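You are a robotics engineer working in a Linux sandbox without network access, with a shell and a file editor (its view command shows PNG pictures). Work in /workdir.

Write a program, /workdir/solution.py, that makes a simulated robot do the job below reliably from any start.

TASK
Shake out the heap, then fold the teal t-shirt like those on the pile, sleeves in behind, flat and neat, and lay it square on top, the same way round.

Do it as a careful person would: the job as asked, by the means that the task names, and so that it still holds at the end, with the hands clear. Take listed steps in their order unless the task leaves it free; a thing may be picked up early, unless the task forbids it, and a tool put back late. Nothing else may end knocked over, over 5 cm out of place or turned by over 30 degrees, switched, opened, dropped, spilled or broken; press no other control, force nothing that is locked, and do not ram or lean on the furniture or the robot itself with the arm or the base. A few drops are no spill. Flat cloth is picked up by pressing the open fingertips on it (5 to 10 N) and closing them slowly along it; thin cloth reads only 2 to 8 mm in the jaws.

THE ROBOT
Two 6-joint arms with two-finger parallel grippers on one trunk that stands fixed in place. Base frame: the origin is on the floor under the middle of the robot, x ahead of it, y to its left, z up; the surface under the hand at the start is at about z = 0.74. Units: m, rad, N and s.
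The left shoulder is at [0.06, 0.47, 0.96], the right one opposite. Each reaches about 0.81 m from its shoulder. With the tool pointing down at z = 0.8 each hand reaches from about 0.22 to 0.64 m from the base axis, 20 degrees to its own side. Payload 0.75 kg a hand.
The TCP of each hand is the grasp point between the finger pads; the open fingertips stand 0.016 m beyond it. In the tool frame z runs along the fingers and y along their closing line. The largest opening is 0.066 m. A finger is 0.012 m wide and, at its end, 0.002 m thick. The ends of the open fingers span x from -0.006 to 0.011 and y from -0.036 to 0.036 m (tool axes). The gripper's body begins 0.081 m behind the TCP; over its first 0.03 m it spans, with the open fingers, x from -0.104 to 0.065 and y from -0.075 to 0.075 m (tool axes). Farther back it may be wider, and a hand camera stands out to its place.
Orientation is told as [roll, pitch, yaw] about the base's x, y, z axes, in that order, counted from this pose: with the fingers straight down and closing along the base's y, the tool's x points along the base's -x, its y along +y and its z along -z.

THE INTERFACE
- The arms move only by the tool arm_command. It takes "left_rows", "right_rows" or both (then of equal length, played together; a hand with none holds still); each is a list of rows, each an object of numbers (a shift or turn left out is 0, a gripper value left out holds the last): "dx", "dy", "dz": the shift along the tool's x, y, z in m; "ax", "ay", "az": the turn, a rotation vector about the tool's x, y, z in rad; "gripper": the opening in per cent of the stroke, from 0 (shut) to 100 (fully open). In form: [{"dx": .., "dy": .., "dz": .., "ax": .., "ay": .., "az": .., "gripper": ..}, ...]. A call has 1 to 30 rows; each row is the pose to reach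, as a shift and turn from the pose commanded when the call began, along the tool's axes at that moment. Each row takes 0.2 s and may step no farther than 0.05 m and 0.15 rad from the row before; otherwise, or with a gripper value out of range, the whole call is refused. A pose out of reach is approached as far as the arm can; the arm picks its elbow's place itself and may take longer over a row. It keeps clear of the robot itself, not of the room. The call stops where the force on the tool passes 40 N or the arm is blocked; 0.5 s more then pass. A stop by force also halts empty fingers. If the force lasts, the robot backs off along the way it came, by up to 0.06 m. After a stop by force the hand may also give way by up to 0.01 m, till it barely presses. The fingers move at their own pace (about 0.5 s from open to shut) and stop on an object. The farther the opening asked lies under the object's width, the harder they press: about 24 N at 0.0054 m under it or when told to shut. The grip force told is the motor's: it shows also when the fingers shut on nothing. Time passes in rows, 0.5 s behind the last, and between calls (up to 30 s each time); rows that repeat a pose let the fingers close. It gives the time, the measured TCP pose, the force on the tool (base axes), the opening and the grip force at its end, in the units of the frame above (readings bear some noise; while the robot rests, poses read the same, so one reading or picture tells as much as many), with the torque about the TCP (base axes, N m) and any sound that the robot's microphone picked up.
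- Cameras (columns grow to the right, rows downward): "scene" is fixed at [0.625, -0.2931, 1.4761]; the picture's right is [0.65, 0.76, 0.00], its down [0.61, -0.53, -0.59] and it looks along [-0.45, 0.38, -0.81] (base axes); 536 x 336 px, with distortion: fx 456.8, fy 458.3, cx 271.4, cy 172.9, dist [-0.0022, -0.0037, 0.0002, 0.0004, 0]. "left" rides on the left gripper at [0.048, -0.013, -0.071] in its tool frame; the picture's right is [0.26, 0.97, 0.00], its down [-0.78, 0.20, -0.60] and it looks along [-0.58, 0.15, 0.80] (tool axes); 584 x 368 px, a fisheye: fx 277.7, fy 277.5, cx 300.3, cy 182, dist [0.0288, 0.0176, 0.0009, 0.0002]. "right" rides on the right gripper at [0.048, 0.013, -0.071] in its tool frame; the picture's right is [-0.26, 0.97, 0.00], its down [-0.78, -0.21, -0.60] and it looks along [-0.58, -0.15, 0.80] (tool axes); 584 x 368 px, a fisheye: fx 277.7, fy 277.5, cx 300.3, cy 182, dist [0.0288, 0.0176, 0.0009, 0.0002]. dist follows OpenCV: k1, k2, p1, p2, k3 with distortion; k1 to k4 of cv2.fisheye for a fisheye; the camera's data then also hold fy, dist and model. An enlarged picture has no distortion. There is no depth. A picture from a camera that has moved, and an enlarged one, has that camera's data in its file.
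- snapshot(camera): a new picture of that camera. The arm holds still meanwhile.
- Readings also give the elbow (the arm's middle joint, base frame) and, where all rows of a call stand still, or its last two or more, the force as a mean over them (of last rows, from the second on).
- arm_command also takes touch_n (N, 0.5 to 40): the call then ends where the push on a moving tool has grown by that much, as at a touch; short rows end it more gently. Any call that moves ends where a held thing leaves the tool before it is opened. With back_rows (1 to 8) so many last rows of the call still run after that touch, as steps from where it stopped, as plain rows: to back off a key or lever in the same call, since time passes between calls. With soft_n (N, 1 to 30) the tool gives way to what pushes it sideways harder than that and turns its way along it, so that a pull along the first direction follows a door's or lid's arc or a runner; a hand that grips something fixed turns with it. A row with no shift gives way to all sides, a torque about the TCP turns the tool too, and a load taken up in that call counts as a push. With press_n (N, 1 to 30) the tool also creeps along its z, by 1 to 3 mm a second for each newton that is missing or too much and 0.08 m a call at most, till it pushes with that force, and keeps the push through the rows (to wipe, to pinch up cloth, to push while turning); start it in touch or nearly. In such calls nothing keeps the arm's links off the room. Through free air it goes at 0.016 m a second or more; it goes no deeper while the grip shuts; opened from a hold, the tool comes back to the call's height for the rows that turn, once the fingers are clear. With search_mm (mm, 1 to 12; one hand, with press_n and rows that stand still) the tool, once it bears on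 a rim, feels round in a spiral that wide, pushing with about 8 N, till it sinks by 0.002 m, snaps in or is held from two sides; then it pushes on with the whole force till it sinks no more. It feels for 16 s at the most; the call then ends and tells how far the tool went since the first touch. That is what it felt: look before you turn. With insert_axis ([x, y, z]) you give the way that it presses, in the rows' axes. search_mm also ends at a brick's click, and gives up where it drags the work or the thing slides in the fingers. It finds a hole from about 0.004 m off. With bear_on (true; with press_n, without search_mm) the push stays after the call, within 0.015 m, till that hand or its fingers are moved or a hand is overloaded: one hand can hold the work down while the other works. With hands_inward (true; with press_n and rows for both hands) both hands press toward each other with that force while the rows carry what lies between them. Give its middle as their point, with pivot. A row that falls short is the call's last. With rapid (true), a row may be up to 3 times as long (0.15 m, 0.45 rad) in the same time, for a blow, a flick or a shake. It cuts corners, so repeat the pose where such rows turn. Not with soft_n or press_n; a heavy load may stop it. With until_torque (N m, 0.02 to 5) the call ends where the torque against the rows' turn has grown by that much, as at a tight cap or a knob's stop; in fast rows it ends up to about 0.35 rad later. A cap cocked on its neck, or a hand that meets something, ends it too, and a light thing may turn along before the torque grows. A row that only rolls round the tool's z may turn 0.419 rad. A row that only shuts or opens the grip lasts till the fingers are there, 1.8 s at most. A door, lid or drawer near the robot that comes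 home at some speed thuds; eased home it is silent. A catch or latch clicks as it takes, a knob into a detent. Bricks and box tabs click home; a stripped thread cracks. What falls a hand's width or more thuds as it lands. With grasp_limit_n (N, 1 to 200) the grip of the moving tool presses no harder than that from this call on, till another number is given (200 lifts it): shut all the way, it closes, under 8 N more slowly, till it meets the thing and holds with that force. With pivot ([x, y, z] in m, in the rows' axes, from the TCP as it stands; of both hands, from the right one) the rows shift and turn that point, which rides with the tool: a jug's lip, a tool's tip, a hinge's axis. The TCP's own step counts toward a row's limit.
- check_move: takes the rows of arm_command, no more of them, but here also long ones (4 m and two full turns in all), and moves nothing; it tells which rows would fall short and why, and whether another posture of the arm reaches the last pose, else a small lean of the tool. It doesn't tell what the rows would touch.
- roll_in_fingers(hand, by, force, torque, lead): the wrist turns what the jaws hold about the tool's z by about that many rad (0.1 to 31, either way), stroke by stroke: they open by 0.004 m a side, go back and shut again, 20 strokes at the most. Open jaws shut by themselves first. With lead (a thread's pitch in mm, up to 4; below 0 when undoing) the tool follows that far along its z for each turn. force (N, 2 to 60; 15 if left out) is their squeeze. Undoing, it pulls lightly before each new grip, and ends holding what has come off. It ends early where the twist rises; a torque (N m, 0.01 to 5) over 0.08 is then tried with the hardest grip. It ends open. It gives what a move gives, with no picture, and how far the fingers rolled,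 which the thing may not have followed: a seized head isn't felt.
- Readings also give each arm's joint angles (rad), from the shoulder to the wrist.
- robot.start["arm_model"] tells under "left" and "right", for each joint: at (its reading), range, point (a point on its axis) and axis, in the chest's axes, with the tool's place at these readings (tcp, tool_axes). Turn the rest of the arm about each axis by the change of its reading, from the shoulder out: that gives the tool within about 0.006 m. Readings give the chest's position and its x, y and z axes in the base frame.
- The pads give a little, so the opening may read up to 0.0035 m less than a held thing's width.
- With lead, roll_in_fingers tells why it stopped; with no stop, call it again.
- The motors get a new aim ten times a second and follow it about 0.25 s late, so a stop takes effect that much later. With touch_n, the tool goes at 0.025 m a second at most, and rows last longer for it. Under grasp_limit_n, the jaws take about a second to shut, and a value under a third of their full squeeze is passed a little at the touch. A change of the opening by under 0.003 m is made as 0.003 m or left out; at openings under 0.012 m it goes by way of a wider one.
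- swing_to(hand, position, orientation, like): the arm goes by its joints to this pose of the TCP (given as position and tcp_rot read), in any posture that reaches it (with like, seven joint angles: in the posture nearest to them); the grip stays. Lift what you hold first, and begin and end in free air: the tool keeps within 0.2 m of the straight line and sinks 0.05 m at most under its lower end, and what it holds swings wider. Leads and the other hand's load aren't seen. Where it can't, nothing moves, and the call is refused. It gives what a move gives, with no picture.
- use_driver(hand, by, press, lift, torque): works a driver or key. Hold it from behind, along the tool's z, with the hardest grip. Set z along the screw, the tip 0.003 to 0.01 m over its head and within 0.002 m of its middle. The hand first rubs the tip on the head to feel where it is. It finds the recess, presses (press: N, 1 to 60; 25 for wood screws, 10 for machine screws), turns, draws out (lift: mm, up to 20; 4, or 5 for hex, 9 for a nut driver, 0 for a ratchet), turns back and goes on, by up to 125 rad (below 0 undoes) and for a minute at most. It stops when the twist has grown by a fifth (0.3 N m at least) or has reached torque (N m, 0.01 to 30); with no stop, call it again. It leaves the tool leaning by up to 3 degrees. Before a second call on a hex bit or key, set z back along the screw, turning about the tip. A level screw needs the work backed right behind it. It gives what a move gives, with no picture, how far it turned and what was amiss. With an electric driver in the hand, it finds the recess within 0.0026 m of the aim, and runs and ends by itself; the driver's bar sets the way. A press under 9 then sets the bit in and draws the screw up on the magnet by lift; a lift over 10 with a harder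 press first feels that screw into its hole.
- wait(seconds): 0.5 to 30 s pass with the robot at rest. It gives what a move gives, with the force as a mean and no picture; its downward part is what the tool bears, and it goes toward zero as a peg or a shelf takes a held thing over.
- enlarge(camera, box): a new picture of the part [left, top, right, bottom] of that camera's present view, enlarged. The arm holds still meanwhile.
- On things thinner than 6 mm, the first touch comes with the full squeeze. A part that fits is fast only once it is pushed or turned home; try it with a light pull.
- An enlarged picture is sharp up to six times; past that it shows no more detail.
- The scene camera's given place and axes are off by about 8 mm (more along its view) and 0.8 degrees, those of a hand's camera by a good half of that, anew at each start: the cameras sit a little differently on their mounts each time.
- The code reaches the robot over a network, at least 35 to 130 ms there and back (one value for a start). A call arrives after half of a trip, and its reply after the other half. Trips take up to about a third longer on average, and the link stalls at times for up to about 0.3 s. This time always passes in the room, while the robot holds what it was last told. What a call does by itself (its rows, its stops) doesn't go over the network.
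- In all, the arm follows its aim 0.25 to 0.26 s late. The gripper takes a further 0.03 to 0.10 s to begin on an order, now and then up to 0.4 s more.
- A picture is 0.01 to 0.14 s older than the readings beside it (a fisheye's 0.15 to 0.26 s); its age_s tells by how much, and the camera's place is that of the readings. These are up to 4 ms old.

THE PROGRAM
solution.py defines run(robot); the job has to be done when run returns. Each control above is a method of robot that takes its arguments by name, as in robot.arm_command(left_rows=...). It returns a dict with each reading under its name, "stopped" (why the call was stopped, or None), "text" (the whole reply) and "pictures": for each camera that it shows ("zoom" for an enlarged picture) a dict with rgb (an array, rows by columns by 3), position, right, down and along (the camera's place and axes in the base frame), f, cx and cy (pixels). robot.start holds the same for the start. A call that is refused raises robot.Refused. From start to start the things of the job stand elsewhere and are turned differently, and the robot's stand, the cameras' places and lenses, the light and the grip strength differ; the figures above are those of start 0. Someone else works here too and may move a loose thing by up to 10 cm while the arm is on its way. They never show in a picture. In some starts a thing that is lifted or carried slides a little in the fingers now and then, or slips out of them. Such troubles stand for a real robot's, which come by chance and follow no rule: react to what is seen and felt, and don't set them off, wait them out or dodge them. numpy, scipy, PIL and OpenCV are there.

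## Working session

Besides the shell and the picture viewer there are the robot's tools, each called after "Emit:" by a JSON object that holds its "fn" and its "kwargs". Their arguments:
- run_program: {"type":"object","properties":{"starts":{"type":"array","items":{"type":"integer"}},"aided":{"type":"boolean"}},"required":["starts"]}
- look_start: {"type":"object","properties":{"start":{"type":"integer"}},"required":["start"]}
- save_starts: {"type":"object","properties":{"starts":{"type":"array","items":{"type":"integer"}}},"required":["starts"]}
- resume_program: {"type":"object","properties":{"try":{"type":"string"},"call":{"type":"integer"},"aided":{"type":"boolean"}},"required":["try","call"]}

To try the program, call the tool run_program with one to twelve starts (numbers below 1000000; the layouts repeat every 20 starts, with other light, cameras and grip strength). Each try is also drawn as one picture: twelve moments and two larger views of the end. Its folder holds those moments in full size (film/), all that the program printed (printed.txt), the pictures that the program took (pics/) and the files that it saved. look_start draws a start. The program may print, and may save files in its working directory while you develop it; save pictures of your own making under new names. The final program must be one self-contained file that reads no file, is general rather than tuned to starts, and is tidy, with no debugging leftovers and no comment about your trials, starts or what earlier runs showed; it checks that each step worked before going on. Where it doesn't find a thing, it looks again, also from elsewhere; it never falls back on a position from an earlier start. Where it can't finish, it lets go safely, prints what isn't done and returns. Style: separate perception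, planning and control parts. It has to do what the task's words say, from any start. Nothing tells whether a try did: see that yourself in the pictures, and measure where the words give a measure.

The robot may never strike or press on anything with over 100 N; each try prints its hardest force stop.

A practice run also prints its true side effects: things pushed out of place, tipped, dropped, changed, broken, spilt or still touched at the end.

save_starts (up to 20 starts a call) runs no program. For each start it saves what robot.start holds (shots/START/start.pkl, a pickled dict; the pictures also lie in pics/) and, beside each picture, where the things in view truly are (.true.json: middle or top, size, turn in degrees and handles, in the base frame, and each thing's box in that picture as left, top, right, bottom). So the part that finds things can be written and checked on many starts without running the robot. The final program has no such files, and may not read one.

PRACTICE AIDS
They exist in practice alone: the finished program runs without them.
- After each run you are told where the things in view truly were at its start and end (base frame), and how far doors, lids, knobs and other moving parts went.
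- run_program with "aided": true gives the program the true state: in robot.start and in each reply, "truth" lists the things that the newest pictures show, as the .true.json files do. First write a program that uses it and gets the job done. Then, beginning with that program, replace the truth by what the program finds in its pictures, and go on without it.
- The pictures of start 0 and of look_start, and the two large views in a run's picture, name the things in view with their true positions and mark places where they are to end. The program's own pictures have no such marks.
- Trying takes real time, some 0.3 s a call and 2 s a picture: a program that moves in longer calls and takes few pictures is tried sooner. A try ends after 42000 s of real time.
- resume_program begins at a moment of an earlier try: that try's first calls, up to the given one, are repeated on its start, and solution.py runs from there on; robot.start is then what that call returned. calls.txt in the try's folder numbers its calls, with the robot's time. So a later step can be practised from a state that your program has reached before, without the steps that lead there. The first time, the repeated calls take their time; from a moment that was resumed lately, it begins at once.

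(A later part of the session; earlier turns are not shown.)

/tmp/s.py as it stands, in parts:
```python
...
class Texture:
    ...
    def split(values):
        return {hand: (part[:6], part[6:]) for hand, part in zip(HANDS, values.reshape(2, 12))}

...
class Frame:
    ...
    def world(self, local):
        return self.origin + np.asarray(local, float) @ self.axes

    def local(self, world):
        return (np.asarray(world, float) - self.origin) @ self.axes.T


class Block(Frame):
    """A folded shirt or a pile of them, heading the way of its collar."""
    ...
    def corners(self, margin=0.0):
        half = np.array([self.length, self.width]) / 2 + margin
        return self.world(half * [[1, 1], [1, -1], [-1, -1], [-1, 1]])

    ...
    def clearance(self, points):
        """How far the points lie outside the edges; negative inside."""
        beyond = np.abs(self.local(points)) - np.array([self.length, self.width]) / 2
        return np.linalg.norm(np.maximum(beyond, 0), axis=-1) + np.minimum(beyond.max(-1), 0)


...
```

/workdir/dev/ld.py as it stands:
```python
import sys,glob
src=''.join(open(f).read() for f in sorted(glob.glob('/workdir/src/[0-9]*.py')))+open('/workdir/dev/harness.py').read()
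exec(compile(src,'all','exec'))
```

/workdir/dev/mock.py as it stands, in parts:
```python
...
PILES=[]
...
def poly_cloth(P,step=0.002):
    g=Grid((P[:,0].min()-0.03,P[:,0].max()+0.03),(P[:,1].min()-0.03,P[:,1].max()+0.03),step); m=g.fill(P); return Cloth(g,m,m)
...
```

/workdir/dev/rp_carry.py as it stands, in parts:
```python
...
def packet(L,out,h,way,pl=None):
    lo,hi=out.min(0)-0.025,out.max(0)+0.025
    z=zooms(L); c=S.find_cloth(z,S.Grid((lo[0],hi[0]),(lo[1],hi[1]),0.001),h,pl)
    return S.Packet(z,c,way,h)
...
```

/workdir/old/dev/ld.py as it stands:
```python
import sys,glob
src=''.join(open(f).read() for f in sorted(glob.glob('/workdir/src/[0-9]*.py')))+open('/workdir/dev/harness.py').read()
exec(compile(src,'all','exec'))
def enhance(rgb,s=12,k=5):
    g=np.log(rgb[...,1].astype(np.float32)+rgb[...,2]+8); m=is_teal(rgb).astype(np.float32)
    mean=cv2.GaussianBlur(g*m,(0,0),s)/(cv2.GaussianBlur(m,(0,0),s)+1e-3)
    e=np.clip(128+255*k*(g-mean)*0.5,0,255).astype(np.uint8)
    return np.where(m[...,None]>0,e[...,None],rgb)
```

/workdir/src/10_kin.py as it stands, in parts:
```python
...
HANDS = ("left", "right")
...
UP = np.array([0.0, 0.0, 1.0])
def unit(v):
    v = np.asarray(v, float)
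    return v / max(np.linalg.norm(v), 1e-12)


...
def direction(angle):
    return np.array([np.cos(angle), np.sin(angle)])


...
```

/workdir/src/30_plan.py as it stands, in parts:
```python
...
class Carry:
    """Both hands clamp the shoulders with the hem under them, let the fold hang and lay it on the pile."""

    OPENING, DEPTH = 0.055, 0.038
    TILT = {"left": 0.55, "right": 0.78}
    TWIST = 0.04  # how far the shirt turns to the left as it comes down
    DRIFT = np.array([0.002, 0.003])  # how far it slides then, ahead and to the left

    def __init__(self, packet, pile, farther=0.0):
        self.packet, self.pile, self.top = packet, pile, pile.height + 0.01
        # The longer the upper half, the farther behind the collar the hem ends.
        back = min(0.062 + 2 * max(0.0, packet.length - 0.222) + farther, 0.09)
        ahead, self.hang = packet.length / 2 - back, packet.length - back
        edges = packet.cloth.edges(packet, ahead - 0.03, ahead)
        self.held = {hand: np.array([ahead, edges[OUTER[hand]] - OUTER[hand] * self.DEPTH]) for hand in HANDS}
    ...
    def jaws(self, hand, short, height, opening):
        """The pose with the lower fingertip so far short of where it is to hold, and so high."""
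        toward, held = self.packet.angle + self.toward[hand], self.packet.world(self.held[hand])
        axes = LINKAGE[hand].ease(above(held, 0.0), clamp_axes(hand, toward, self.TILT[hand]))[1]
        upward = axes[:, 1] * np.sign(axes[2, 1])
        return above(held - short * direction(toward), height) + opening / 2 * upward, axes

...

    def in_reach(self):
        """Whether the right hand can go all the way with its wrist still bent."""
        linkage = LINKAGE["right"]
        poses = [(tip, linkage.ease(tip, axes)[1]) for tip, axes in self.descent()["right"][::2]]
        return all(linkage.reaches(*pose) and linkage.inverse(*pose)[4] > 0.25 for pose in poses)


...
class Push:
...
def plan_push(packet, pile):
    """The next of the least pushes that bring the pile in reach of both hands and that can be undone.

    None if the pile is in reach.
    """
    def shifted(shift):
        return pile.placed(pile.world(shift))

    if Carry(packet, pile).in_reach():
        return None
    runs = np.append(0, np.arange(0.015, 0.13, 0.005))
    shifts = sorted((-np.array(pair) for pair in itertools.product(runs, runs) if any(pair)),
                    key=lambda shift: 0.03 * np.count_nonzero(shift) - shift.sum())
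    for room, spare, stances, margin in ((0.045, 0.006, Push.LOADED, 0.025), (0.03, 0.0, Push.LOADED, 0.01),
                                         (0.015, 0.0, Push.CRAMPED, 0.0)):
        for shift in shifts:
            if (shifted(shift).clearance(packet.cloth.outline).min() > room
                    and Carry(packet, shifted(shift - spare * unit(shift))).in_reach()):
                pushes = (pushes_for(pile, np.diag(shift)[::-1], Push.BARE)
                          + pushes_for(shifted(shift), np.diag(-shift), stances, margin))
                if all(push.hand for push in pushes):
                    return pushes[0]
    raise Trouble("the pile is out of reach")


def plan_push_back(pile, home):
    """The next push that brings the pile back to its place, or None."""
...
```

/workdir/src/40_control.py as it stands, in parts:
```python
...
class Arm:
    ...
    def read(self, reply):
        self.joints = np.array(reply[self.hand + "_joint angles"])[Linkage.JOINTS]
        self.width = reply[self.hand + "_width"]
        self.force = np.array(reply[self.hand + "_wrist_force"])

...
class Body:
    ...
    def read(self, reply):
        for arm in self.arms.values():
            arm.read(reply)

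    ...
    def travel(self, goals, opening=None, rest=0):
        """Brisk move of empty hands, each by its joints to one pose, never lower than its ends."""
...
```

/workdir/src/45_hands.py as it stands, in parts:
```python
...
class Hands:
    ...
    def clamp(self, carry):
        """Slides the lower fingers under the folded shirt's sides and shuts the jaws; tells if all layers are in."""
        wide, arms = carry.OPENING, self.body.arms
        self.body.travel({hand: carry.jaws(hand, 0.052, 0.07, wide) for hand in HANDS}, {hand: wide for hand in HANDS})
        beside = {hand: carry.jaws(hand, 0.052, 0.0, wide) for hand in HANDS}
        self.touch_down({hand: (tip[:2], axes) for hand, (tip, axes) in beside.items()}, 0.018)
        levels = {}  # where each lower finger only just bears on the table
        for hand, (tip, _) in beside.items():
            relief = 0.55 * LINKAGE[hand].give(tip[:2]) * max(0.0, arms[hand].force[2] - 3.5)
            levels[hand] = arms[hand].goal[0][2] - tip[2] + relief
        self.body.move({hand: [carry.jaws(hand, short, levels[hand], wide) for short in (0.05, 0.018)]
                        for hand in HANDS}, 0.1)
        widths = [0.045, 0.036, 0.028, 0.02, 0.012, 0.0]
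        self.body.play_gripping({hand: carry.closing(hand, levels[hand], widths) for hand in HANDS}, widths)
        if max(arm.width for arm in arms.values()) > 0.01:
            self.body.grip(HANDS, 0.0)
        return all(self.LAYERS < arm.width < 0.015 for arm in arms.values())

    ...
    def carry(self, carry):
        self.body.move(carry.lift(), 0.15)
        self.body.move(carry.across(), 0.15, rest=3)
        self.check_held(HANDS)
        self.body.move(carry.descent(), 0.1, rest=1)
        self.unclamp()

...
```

```bash
cd /workdir && for f in $(grep -l 'clamped False' runs/05*/log.txt runs/06*/log.txt); do echo $f; grep -E '# (CLAMP|clamped|PACKET|FAULTS)' $f | grep -B2 -A6 'clamped False' | cut -c1-190; done 2>/dev/null | head -70; for r in 060_start119 057_start99 061_start125 057_start90 060_start97 057_start91 057_start87 061_start124; do echo $r; grep -A5 '# CLAMP' runs/$r/log.txt | tail -5 | cut -c1-100 | sed -n 2,4p; done
```

```text
runs/056_start75/log.txt
  # PACKET [0.559, -0.045, 21.829, 0.224, 0.192] fill 0.948 out 0.003 print 0.013 collar [0.469, 0.002] crease 0.1 wmax 0.198 overhang 0.318
  # CLAMP [-1.3, 1.3, 0.162] [[0.05, 0.058], [0.05, -0.055]] True
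  # clamped False [0.0039, 0.0049]
  # PACKET [0.562, -0.048, 20.373, 0.223, 0.189] fill 0.955 out 0.004 print 0.011 collar [0.511, 0.005] crease 0.1 wmax 0.196 overhang 0.32
  # CLAMP [-1.3, 1.3, 0.148] [[0.036, 0.057], [0.036, -0.054]] True
  # clamped False [0.0049, 0.0036]
  # PACKET [0.564, -0.058, 12.692, 0.225, 0.188] fill 0.951 out 0.003 print 0.011 collar [0.484, 0.006] crease 0.1 wmax 0.194 overhang 0.309
  # CLAMP [-1.3, 1.3, 0.14] [[0.027, 0.056], [0.027, -0.057]] True
  # clamped True [0.0047, 0.0083]
  # PACKET [0.452, 0.225, -12.036, 0.215, 0.188] fill 0.96 out 0.003 print 0.01 collar [0.321, 0.004] crease 0.7 wmax 0.194 overhang 0.022
  # PACKET [0.456, 0.242, -10.242, 0.216, 0.187] fill 0.961 out 0.003 print 0.009 collar [0.359, 0.004] crease 0.8 wmax 0.193 overhang 0.032
  # FAULTS []
runs/056_start80/log.txt
  # PACKET [0.558, -0.061, 17.572, 0.228, 0.189] fill 0.95 out 0.006 print 0.004 collar [0.358, 0.002] crease 0.0 wmax 0.199 overhang 0.292
  # CLAMP [-1.403, 0.947, 0.166] [[0.052, 0.055], [0.052, -0.051]] True
  # clamped False [0.005, 0.0042]
  # PACKET [0.562, -0.061, 20.179, 0.227, 0.182] fill 0.968 out 0.011 print 0.005 collar [0.381, 0.001] crease 0.2 wmax 0.199 overhang 0.298
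  # CLAMP [-1.466, 0.884, 0.152] [[0.039, 0.051], [0.039, -0.05]] True
  # clamped True [0.0062, 0.0062]
  # PACKET [0.426, 0.196, 14.699, 0.225, 0.19] fill 0.916 out 0.01 print 0.002 collar [0.341, 0.014] crease 2.9 wmax 0.203 overhang 0.019
  # PACKET [0.392, 0.285, 17.877, 0.225, 0.182] fill 0.953 out 0.016 print 0.0 collar [0.201, 0.002] crease 2.9 wmax 0.199 overhang 0.014
  # FAULTS ['a part of it sticks out', 'its collar does not show on top']
runs/056_start81/log.txt
  # PACKET [0.57, -0.055, 17.275, 0.24, 0.178] fill 0.954 out 0.005 print 0.004 collar [0.489, 0.004] crease 0.2 wmax 0.188 overhang 0.275
  # CLAMP [-1.346, 1.004, 0.178] [[0.058, 0.05], [0.058, -0.049]] True
  # clamped False [0.0056, 0.0035]
  # PACKET [0.575, -0.057, 12.86, 0.241, 0.175] fill 0.951 out 0.007 print 0.001 collar [0.38, 0.0] crease 0.2 wmax 0.187 overhang 0.27
  # CLAMP [-1.346, 1.004, 0.166] [[0.045, 0.046], [0.045, -0.047]] True
  # clamped False [0.0059, 0.0035]
  # PACKET [0.577, -0.06, 10.238, 0.24, 0.173] fill 0.955 out 0.008 print 0.001 collar [0.512, 0.004] crease 0.1 wmax 0.187 overhang 0.273
  # CLAMP [-1.346, 1.004, 0.155] [[0.035, 0.045], [0.035, -0.048]] True
  # clamped True [0.0056, 0.0046]
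  # PACKET [0.416, 0.189, 14.91, 0.244, 0.194] fill 0.919 out 0.003 print 0.009 collar [0.23, 0.024] crease 1.7 wmax 0.199 overhang 0.034
  # PACKET [0.424, 0.179, 15.192, 0.234, 0.199] fill 0.927 out 0.007 print 0.023 collar [0.298, 0.036] crease 4.8 wmax 0.211 overhang 0.024
  # PACKET [0.464, 0.174, 8.803, 0.236, 0.197] fill 0.912 out 0.004 print 0.024 collar [0.266, 0.038] crease 4.9 wmax 0.206 overhang 0.029
runs/057_start84/log.txt
  # PACKET [0.525, -0.042, 13.187, 0.232, 0.183] fill 0.961 out 0.005 print 0.002 collar [0.448, 0.01] crease 0.2 share 0.936 wmax 0.192 overhang 0.288
  # CLAMP [-1.535, 0.85, 0.17] [[0.054, 0.052], [0.054, -0.054]] True
  # clamped False [0.0057, 0.0032]
  # PACKET [0.529, -0.037, 14.189, 0.235, 0.18] fill 0.949 out 0.007 print 0.002 collar [0.346, 0.017] crease 0.2 share 0.932 wmax 0.19 overhang 0.283
  # CLAMP [-1.534, 0.85, 0.16] [[0.042, 0.045], [0.042, -0.05]] True
  # clamped False [0.0081, 0.0035]
  # PACKET [0.531, -0.03, 17.963, 0.236, 0.176] fill 0.937 out 0.007 print 0.006 collar [0.306, 0.022] crease 0.1 share 0.901 wmax 0.185 overhang 0.271
  # CLAMP [-1.535, 0.85, 0.151] [[0.033, 0.044], [0.033, -0.048]] True
  # clamped True [0.0092, 0.0057]
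  # PACKET [0.392, 0.197, 22.349, 0.226, 0.18] fill 0.967 out 0.006 print 0.008 collar [0.357, 0.017] crease 1.4 share 0.991 wmax 0.192 overhang 0.016
  # PACKET [0.457, 0.219, 21.97, 0.226, 0.18] fill 0.96 out 0.006 print 0.008 collar [0.345, 0.016] crease 0.9 share 1.002 wmax 0.19 overhang 0.007
  # PACKET [0.425, 0.289, 24.093, 0.227, 0.179] fill 0.96 out 0.005 print 0.009 collar [0.272, 0.019] crease 0.8 share 1.01 wmax 0.187 overhang 0.023
runs/057_start88/log.txt
  # PACKET [0.531, -0.05, 8.152, 0.233, 0.184] fill 0.949 out 0.007 print 0.01 collar [0.373, 0.005] crease 0.1 share 0.898 wmax 0.198 overhang 0.307
  # CLAMP [-1.3, 1.3, 0.171] [[0.055, 0.053], [0.055, -0.047]] True
  # clamped False [0.0059, 0.0042]
  # PACKET [0.531, -0.048, 9.322, 0.234, 0.186] fill 0.947 out 0.013 print 0.009 collar [0.469, 0.0] crease 0.7 share 0.913 wmax 0.204 overhang 0.306
  # CLAMP [-1.3, 1.3, 0.159] [[0.042, 0.065], [0.042, -0.049]] True
  # clamped True [0.0067, 0.0059]
  # PACKET [0.419, 0.244, -9.402, 0.229, 0.188] fill 0.96 out 0.005 print 0.006 collar [0.413, 0.005] crease 0.0 share 0.918 wmax 0.194 overhang 0.02
  # PACKET [0.425, 0.271, -7.757, 0.23, 0.188] fill 0.961 out 0.004 print 0.006 collar [0.387, 0.002] crease 0.1 share 0.928 wmax 0.194 overhang 0.024
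  # FAULTS []
runs/061_start123/log.txt
  # PACKET [0.523, -0.077, 15.811, 0.225, 0.181] fill 0.933 out 0.005 print 0.007 overprint 0.141 collar [0.655, 0.007] crease 1.6 share 0.932 wmax 0.19 overhang 0.322
  # CLAMP [-1.598, 0.85, 0.157] [[0.045, 0.052], [0.045, -0.058]] True
  # clamped False [0.0073, 0.0036]
  # PACKET [0.525, -0.072, 20.117, 0.22, 0.178] fill 0.954 out 0.006 print 0.007 overprint 0.134 collar [0.727, 0.008] crease 0.9 share 0.961 wmax 0.189 overhang 0.31
  # CLAMP [-1.6, 0.85, 0.145] [[0.035, 0.052], [0.035, -0.051]] True
  # clamped True [0.0084, 0.0044]
  # PACKET [0.409, 0.207, 24.239, 0.225, 0.184] fill 0.919 out 0.004 print 0.003 overprint 0.139 collar [0.783, 0.009] crease 2.7 share 1.001 wmax 0.191 overhang 0.009
  # PACKET [0.473, 0.232, 24.117, 0.232, 0.183] fill 0.908 out 0.004 print 0.003 overprint 0.139 collar [0.787, 0.01] crease 2.5 share 1.01 wmax 0.191 overhang 0.013
  # FAULTS ['it is not square']
--
060_start119
559 arm_command t=738.6 real=4  | l n=3 [0.5552, 0.0589, 0.7651] F=[-0.2, 0.4, 0.5] w=0.0546 | r n=3
560 arm_command t=739.4 real=5  | l n=1 [0.5563, 0.058, 0.7648] F=[-9.2, 7.7, 11.8] w=0.0549 
561 arm_command t=740.6 real=13  | l n=3 [0.571, 0.0281, 0.7703] F=[-4.7, 5.2, 1.8] w=0.0546 | r n=3
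057_start99
561 arm_command t=749.7 real=5  | l n=3 [0.5354, 0.047, 0.7781] F=[-1.9, -0.7, 8.1] w=0.0542 | r n=3
562 arm_command t=750.9 real=14  | l n=3 [0.5514, 0.0243, 0.7756] F=[-4.5, 3.4, 1.3] w=0.0551 | r n=
563 arm_command t=752.9 real=28  | l n=6 [0.5514, 0.0246, 0.7679] F=[-3.3, 4.2, 3.0] w=0.0061 | r n=
061_start125
260 arm_command t=346.8 real=14  | l n=3 [0.5283, 0.0434, 0.7714] F=[-2.4, 1.2, 1.6] w=0.0551 | r n=
261 arm_command t=347.6 real=16  | l n=1 [0.5293, 0.0419, 0.7706] F=[-9.4, 9.3, 12.0] w=0.0555 
262 arm_command t=348.7 real=25  | l n=3 [0.5492, 0.0179, 0.7764] F=[-3.8, 3.2, 1.2] w=0.0551 | r n=
057_start90
266 arm_command t=368.7 real=6  | l n=3 [0.551, 0.0581, 0.776] F=[-7.7, 7.0, 10.1] w=0.0551 | r n=3 
267 arm_command t=369.9 real=13  | l n=3 [0.56, 0.0267, 0.7877] F=[-4.5, 3.3, 1.0] w=0.0551 | r n=3 
268 arm_command t=371.6 real=26  | l n=6 [0.5615, 0.0302, 0.7776] F=[-4.0, 4.4, 1.7] w=0.0054 | r n=
060_start97
553 arm_command t=724.0 real=1  | l n=3 [0.5634, 0.0529, 0.7728] F=[1.1, -1.2, 0.4] w=0.0552 | r n=3
554 arm_command t=724.7 real=2  | l n=1 [0.5635, 0.0529, 0.7663] F=[-7.5, 6.9, 9.6] w=0.0552 
555 arm_command t=725.9 real=7  | l n=3 [0.5768, 0.0233, 0.7699] F=[-5.5, 4.3, 1.5] w=0.0552 | r n=3
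057_start91
279 arm_command t=374.2 real=1  | l n=3 [0.5415, 0.0301, 0.7682] F=[-0.2, -0.4, 0.9] w=0.055 | r n=3
280 arm_command t=375.0 real=1  | l n=1 [0.5425, 0.0297, 0.7676] F=[-11.4, 10.7, 13.6] w=0.0554 
281 arm_command t=376.1 real=6  | l n=3 [0.5595, 0.0039, 0.7774] F=[-3.4, 3.9, 1.1] w=0.055 | r n=3 
057_start87
444 arm_command t=580.4 real=5  | l n=3 [0.5232, 0.0276, 0.7722] F=[-2.9, 4.6, 2.9] w=0.055 | r n=3 
445 arm_command t=581.2 real=10  | l n=1 [0.525, 0.0263, 0.7722] F=[-5.6, 5.7, 8.3] w=0.0555 
446 arm_command t=582.5 real=16  | l n=3 [0.5479, 0.0006, 0.7726] F=[-3.6, 3.0, 1.6] w=0.055 | r n=3
061_start124
302 arm_command t=426.6 real=8  | l n=3 [0.5349, 0.0498, 0.7701] F=[-3.6, 4.0, 4.8] w=0.055 | r n=3 
303 arm_command t=427.9 real=23  | l n=3 [0.5463, 0.0146, 0.7746] F=[-4.0, 3.9, 0.9] w=0.055 | r n=3
304 arm_command t=430.1 real=48  | l n=6 [0.5483, 0.0148, 0.7669] F=[-1.4, 0.4, 2.3] w=0.0105 | r n=
```

```bash
cd /workdir && cat dev/mock.py | head -60; cat dev/need3.py | head -40
```

```text
exec(open('/workdir/dev/ld.py').read())
PILES=[]
for s in range(20):
    for cam in ('scene','left'):
        P=[x for x in json.load(open(glob.glob(f'/workdir/shots/{s}/pics/*{cam}*.true.json')[0]))['things'] if x['name'].startswith('folded')]
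        if P: break
    p=max(P,key=lambda x:x['centre'][2]); a=np.radians(p['yaw']+90); PILES.append(Block(np.array(p['centre'][:2])-0.004*direction(a),a,0.213,0.176,0.036))
class Mock:
    Refused=RuntimeError
    def __init__(s):
        s.cmd={h:LINKAGE[h].forward(Eyes.OVERLOOK[h]) for h in HANDS}; s.w={h:0.066 for h in HANDS}; s.bad=[]; s.t=0; s.start=s.reply(); s.tag=''
    def true(s,h):
        q=LINKAGE[h].inverse(*s.cmd[h]); return q+LINKAGE[h].sag(q)
    def reply(s):
        o={'stopped':None,'text':''}
        for h in HANDS:
            o[h+'_joint angles']=np.insert(s.true(h),2,0); o[h+'_width']=max(s.w[h],0.005); o[h+'_wrist_force']=[0,0,max(0,(0.742-LINKAGE[h].forward(s.true(h))[0][2])/LINKAGE[h].give(s.cmd[h][0][:2]))]
        return o
    def arm_command(s,**k):
        H=[h for h in HANDS if h+'_rows' in k]; o=dict(s.cmd); n=len(k[H[0]+'_rows']); s.t+=0.2*n+0.6
        for i in range(2 if 'touch_n' in k else n):
            for h in H:
                r=k[h+'_rows'][i]; p,R=o[h]; R2=R@rot_about([r.get(a,0.) for a in('ax','ay','az')]); q0=s.true(h)
                s.cmd[h]=(p-TIP*R[:,2]+R@[r.get(a,0.) for a in('dx','dy','dz')]+TIP*R2[:,2],R2)
                if 'gripper' in r: s.w[h]=r['gripper']*STROKE/100
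                q=LINKAGE[h].inverse(*s.cmd[h]); miss=np.linalg.norm(LINKAGE[h].forward(q)[0]-s.cmd[h][0])
                if miss>0.002 or np.any(q<Linkage.LOW-[0.2,0,0.3,0.1,0.1,0.1]) or np.any(q>Linkage.HIGH+0.06): s.bad.append((s.tag,h,'reach',s.cmd[h][0].round(3),q.round(2),round(miss,3)))
                if np.abs(s.true(h)-q0).max()>(0.9 if k.get('rapid') else 0.5): s.bad.append((s.tag,h,'jump',s.cmd[h][0].round(3),(s.true(h)-q0).round(2)))
            F={h:LINKAGE[h].frames(s.true(h)) for h in HANDS}
            S={h:np.vstack([np.linspace(F[h][0],F[h][1],8),np.linspace(F[h][1],F[h][2]-0.1*F[h][3][:,2],4)]) for h in HANDS}
            d=np.linalg.norm(S['left'][:,None]-S['right'][None],axis=-1).min()
            if d<0.15: s.bad.append((s.tag,'both','near',round(d,3)))
        return s.reply()
def poly_cloth(P,step=0.002):
    g=Grid((P[:,0].min()-0.03,P[:,0].max()+0.03),(P[:,1].min()-0.03,P[:,1].max()+0.03),step); m=g.fill(P); return Cloth(g,m,m)
def sym(P): P=np.array(P); return np.vstack([P,P[::-1]*[1,-1]])
FLAT=sym(list(NECKLINE)+[[-0.046,0.132],[-0.075,0.18],[-0.185,0.195],[-0.185,0.155],[-0.43,0.14]])
STRIP=sym(list(NECKLINE)+[[-0.03,0.09],[-0.22,0.098],[-0.43,0.085]])
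class S: pass
def fake_shirt(frame,up,hem=True):
    s=S(); s.cloth=poly_cloth(frame.world(FLAT)); s.face_up=up; s.shows_hem=hem; s.lies_flat=s.shows_yoke=True; s.flat=s.yoke=frame
    frame.hem=[frame.world([-0.414,0.12*k]) for k in SIDES]; frame.shoulders=[frame.world([-0.055,0.118*k]) for k in SIDES]; return s
def trial(tag,f):
    m=Mock(); m.tag=tag; b=Body(m); H=Hands(b); f(H); b.travel({h:LINKAGE[h].forward(Eyes.OVERLOOK[h]) for h in HANDS})
    seen=set()
    for x in m.bad:
        if x[1:3] not in seen: seen.add(x[1:3]); print('   BAD',sum(y[1:3]==x[1:3] for y in m.bad),*x)
    return m.t
FLAT=sym(list(NECKLINE)+[[-0.046,0.132],*CUFF,[-0.181,0.15],[-0.43,0.14]])
TRAILED=sym(list(NECKLINE)+[[-0.03,0.07],[-0.06,0.08],[-0.09,0.135],[-0.17,0.11],[-0.3,0.145],[-0.43,0.14]])
if __name__=='__main__':
  for i,pile in enumerate(PILES):
    t0=time.time(); site=choose_site(pile); sh=fake_shirt(Frame(site.origin-[0.005,0],site.angle),False); T=0; m=sh.cloth.centre
    for plan in (plan_trail,plan_sleeve,plan_flank):
        for side in SIDES:
            r=plan(sh.cloth,sh.flat,side,pile); T+=trial(plan.__name__,lambda H:H.roll(r,m))
    v=sh.flat.local(r.start)[0]
    T+=trial('pull',lambda H:H.pull([plan_pull(poly_cloth(sh.flat.world(TRAILED)),sh.flat,side,pile) for side in SIDES],m))
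    T+=trial('hang',lambda H:(H.take_tip([np.array([0.47,-0.16])],m),H.hang_out()))
    sc=poly_cloth(site.world(STRIP)); st=Strip(sc,site); T+=trial('halve',lambda H:H.halve(Halving(sc,st),m))
exec(open('/workdir/dev/mock.py').read().split('if __name__')[0])
rng=np.random.default_rng(0)
for i,pile in enumerate(PILES):
    site=choose_site(pile); site=Frame(site.world([-0.02,0]),site.angle); res=[]; pull=[]; none=0; cr=0
    pk=Block(site.world([-0.26,0]),site.angle+np.pi,0.222,0.19); pk.cloth=poly_cloth(pk.corners())
    for k in range(12):
        m=pile.placed(pile.origin+rng.normal(0,0.006,2),rng.normal(0,0.07))
        try:
            for _ in range(6):
                p=plan_push(pk,m)
                if not p: break
                m=p.moved.placed(p.moved.origin+rng.normal(0,0.005,2),rng.normal(0,0.04))
        except Trouble: none+=1; continue
        c=Carry(pk,m); pull.append(max(np.linalg.norm(LINKAGE['right'].ease(*q)[0]-q[0]) for q in c.descent()['right']))
        b=m
        for _ in range(4):
            p=plan_push_back(b,pile)
            if not p: break
            b=p.moved.placed(p.moved.origin+rng.normal(0,0.005,2),rng.normal(0,0.04))
        res.append(np.linalg.norm(b.origin-pile.origin))
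    print(i,pile.origin,round(np.degrees(pile.angle)),'none',none,'worst',round(max(res),3),'pull',round(max(pull),4))
    for h in (0.027,0.021): trial('sweep',lambda H:H.sweep(*plan_sweep(pk,h)))
    sc=poly_cloth(site.world(STRIP)); st=Strip(sc,site); trial('halve',lambda H:H.halve(Halving(sc,st),sc.centre))
```

```bash
cd /workdir && python3 - <<'EOF'
def sub(p,a,b):
    s=open(p).read(); assert s.count(a)==1,(p,a); open(p,'w').write(s.replace(a,b))
P='src/30_plan.py'
sub(P,"DRIFT = np.array([0.002, 0.003])","DRIFT = np.array([0.002, 0.002])")
sub(P,"""    OPENING, DEPTH = 0.055, 0.038
""","""    OPENING = 0.055
    DEPTH, RUN_UP = 0.038, 0.052  # how far inside the edges the jaws hold, and from how far they slide there
""")
sub(P,'''    def in_reach(self):
''','''    def room(self):
        """How far the pile is from the shirt, and from the back of the finger that comes down between them."""
        finger = self.packet.world(self.held["left"] - self.RUN_UP * direction(self.toward["left"]))
        return min(self.pile.clearance(self.packet.cloth.outline).min(), self.pile.clearance(finger) - 0.035)

    def in_reach(self):
''')
sub(P,"""            if (shifted(shift).clearance(packet.cloth.outline).min() > room
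                    and Carry(packet, shifted(shift - spare * unit(shift))).in_reach()):""","""            if (Carry(packet, shifted(shift)).room() > room
                    and Carry(packet, shifted(shift - spare * unit(shift))).in_reach()):""")
H='src/45_hands.py'
sub(H,"""        self.body.travel({hand: carry.jaws(hand, 0.052, 0.07, wide) for hand in HANDS}, {hand: wide for hand in HANDS})
        beside = {hand: carry.jaws(hand, 0.052, 0.0, wide) for hand in HANDS}
""","""        beside = {hand: carry.jaws(hand, carry.RUN_UP, 0.0, wide) for hand in HANDS}
        self.body.travel({hand: (tip + 0.07 * UP, axes) for hand, (tip, axes) in beside.items()},
                         {hand: wide for hand in HANDS})
""")
EOF
cat > dev/need5.py <<'EOF'
exec(open('/workdir/dev/mock.py').read().split('if __name__')[0])
import re
PK={}
for f in glob.glob('/workdir/runs/0[56][0-9]_start*/log.txt'):
    if f.split('/')[-2][:3] not in('057','060','061'): continue
    n=int(f.split('start')[-1].split('/')[0])%20; last=None
    for l in open(f):
        if '# PACKET' in l: last=eval(l[l.index('['):l.index(']')+1])
        if '# FAULTS' in l and last and last[1]<0.05 and 0.2<last[3]<0.24 and 0.16<last[4]<0.2: PK.setdefault(n,[]).append(last)
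for i,pile in enumerate(PILES):
    if i%2!=int(sys.argv[1]): continue
    for v in PK.get(i,[])[:3]:
        pk=Block(v[:2],np.radians(v[2]),v[3],v[4]); pk.cloth=poly_cloth(pk.corners(),0.001); m=pile; P=[]; t=time.process_time()
        try:
            while p:=plan_push(pk,m): m=p.moved; P.append(p.hand[0]+str(np.round(1000*pile.local(pile.origin+p.shift)).astype(int)))
        except Trouble: P.append('TROUBLE')
        t=time.process_time()-t; b=m; B=[]
        while p:=plan_push_back(b,pile): b=p.moved; B.append(p.hand[0]+'%.2f'%np.arccos(-p.axes[2,2]))
        print(i,pile.origin,round(np.degrees(pile.angle)),v[:3],P,m.origin,'room %.3f'%Carry(pk,m).room(),B,'%.3f'%np.linalg.norm(b.origin-pile.origin),'%.1fs'%t,flush=True)
EOF
(python3 dev/need5.py 0 > /tmp/a.txt 2>&1 & python3 dev/need5.py 1 > /tmp/b.txt 2>&1; wait); cat /tmp/a.txt /tmp/b.txt | sort -n
```

```text
0 [0.407 0.291] 15 [0.518, -0.067, 18.626] ['l[  0 -95]'] [0.432 0.199] room 0.052 ['l0.15'] 0.000 0.3s
0 [0.407 0.291] 15 [0.524, -0.063, 11.527] ['l[  0 -75]'] [0.427 0.219] room 0.070 ['l0.15'] 0.000 0.2s
1 [0.45  0.252] 8 [0.518, -0.048, 13.335] ['l[  0 -35]', 'l[-25   0]'] [0.43  0.214] room 0.047 ['l0.30', 'l0.15'] 0.000 0.3s
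1 [0.45  0.252] 8 [0.523, -0.061, 13.324] ['l[  0 -50]', 'l[-15   0]'] [0.442 0.201] room 0.046 ['l0.15'] 0.015 0.3s
1 [0.45  0.252] 8 [0.537, -0.031, 6.561] ['l[  0 -25]', 'l[-35   0]'] [0.419 0.223] room 0.047 ['l0.15'] 0.025 0.3s
2 [0.475 0.264] -17 [0.515, -0.04, 10.425] ['l[  0 -25]', 'l[-50   0]'] [0.42  0.255] room 0.046 ['l0.15'] 0.025 0.3s
2 [0.475 0.264] -17 [0.533, -0.038, 7.377] ['l[  0 -30]', 'l[-45   0]'] [0.423 0.249] room 0.047 ['l0.30', 'l0.45'] 0.000 0.3s
3 [0.47  0.241] 25 [0.519, -0.088, 27.843] ['l[-80   0]'] [0.398 0.208] room 0.086 ['l0.15'] 0.000 0.2s
3 [0.47  0.241] 25 [0.523, -0.077, 15.857] ['l[-80   0]'] [0.398 0.208] room 0.092 ['l0.15'] 0.000 0.2s
3 [0.47  0.241] 25 [0.526, -0.074, 11.531] ['l[-70   0]'] [0.407 0.212] room 0.094 ['l0.15'] 0.000 0.1s
4 [0.428 0.276] 19 [0.525, -0.041, 13.292] ['l[  0 -50]', 'l[-30   0]'] [0.416 0.219] room 0.056 ['l0.15', 'l0.15'] 0.000 0.5s
4 [0.428 0.276] 19 [0.53, -0.04, 11.691] ['l[  0 -50]', 'l[-35   0]'] [0.411 0.217] room 0.059 ['l0.15', 'l0.15'] 0.000 0.5s
5 [0.471 0.277] -4 [0.514, -0.042, 6.139] ['l[  0 -40]', 'l[-45   0]'] [0.423 0.241] room 0.048 ['l0.15', 'l0.30'] 0.000 0.6s
5 [0.471 0.277] -4 [0.514, -0.047, 16.285] ['l[  0 -40]', 'l[-50   0]'] [0.418 0.241] room 0.048 ['l0.15', 'l0.30'] 0.000 0.7s
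5 [0.471 0.277] -4 [0.535, -0.044, 8.595] ['l[  0 -45]', 'l[-40   0]'] [0.428 0.235] room 0.048 ['l0.15', 'l0.30'] 0.000 0.6s
6 [0.465 0.288] -3 [0.52, -0.065, 9.293] ['l[  0 -75]'] [0.461 0.213] room 0.047 ['l0.30'] 0.000 0.6s
6 [0.465 0.288] -3 [0.523, -0.037, 10.684] ['l[  0 -50]', 'l[-50   0]'] [0.412 0.241] room 0.046 ['l0.15', 'l0.30'] 0.000 0.7s
7 [0.418 0.252] -11 [0.512, -0.044, 12.764] [] [0.418 0.252] room 0.052 [] 0.000 0.0s
7 [0.418 0.252] -11 [0.514, -0.064, 22.143] [] [0.418 0.252] room 0.066 [] 0.000 0.0s
8 [0.433 0.272] -14 [0.531, -0.05, 8.135] ['l[  0 -25]'] [0.427 0.248] room 0.049 [] 0.025 0.0s
9 [0.388 0.261] 5 [0.519, -0.064, 17.346] ['l[  0 -25]'] [0.39  0.236] room 0.083 [] 0.025 0.0s
10 [0.45  0.281] 31 [0.518, -0.053, 19.952] ['l[  0 -25]', 'l[-95   0]'] [0.381 0.211] room 0.076 ['l0.15'] 0.025 1.2s
10 [0.45  0.281] 31 [0.521, -0.049, 18.526] ['l[  0 -25]', 'l[-100    0]'] [0.377 0.208] room 0.084 ['l0.15'] 0.025 1.3s
10 [0.45  0.281] 31 [0.541, -0.034, 11.813] ['l[  0 -15]', 'l[-95   0]'] [0.376 0.219] room 0.096 ['l0.15'] 0.015 1.1s
11 [0.412 0.29 ] 13 [0.524, -0.057, 14.503] ['l[  0 -85]'] [0.431 0.207] room 0.047 ['l0.15'] 0.000 0.2s
11 [0.412 0.29 ] 13 [0.529, -0.042, 8.187] ['l[  0 -65]', 'l[-25   0]'] [0.402 0.221] room 0.065 ['l0.15', 'l0.30'] 0.000 0.6s
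13 [0.425 0.279] -15 [0.535, -0.064, 10.781] ['l[  0 -25]'] [0.419 0.255] room 0.072 [] 0.025 0.0s
14 [0.407 0.251] 8 [0.536, -0.085, 8.491] ['l[  0 -20]'] [0.41  0.232] room 0.102 [] 0.020 0.0s
15 [0.469 0.253] -16 [0.517, -0.063, 9.157] ['l[  0 -20]', 'l[-15   0]'] [0.449 0.238] room 0.045 [] 0.025 0.2s
16 [0.422 0.276] -22 [0.518, -0.049, 15.056] ['l[  0 -20]'] [0.415 0.258] room 0.054 [] 0.020 0.0s
17 [0.473 0.298] -9 [0.516, -0.01, -0.872] ['l[  0 -55]', 'l[-65   0]'] [0.4   0.253] room 0.048 ['l0.15', 'l0.45'] 0.000 0.8s
17 [0.473 0.298] -9 [0.533, -0.041, 6.39] ['l[  0 -60]', 'l[-35   0]'] [0.429 0.244] room 0.046 ['l0.30', 'l0.45'] 0.000 0.8s
18 [0.45  0.282] 25 [0.512, -0.034, 10.828] ['l[  0 -35]', 'l[-90   0]'] [0.384 0.213] room 0.068 ['l0.15', 'l0.15'] 0.000 1.1s
18 [0.45  0.282] 25 [0.517, -0.051, 11.502] ['l[  0 -35]', 'l[-85   0]'] [0.388 0.215] room 0.082 ['l0.15', 'l0.15'] 0.000 1.1s
19 [0.471 0.303] 0 [0.516, -0.04, 8.431] ['l[  0 -65]', 'l[-45   0]'] [0.426 0.238] room 0.047 ['l0.15', 'l0.30'] 0.000 1.0s
19 [0.471 0.303] 0 [0.534, -0.023, 4.145] ['l[  0 -60]', 'l[-60   0]'] [0.411 0.243] room 0.045 ['l0.15', 'l0.30'] 0.000 1.0s
19 [0.471 0.303] 0 [0.534, -0.028, 9.159] ['l[  0 -60]', 'l[-50   0]'] [0.421 0.243] room 0.046 ['l0.15', 'l0.30'] 0.000 1.1s
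```

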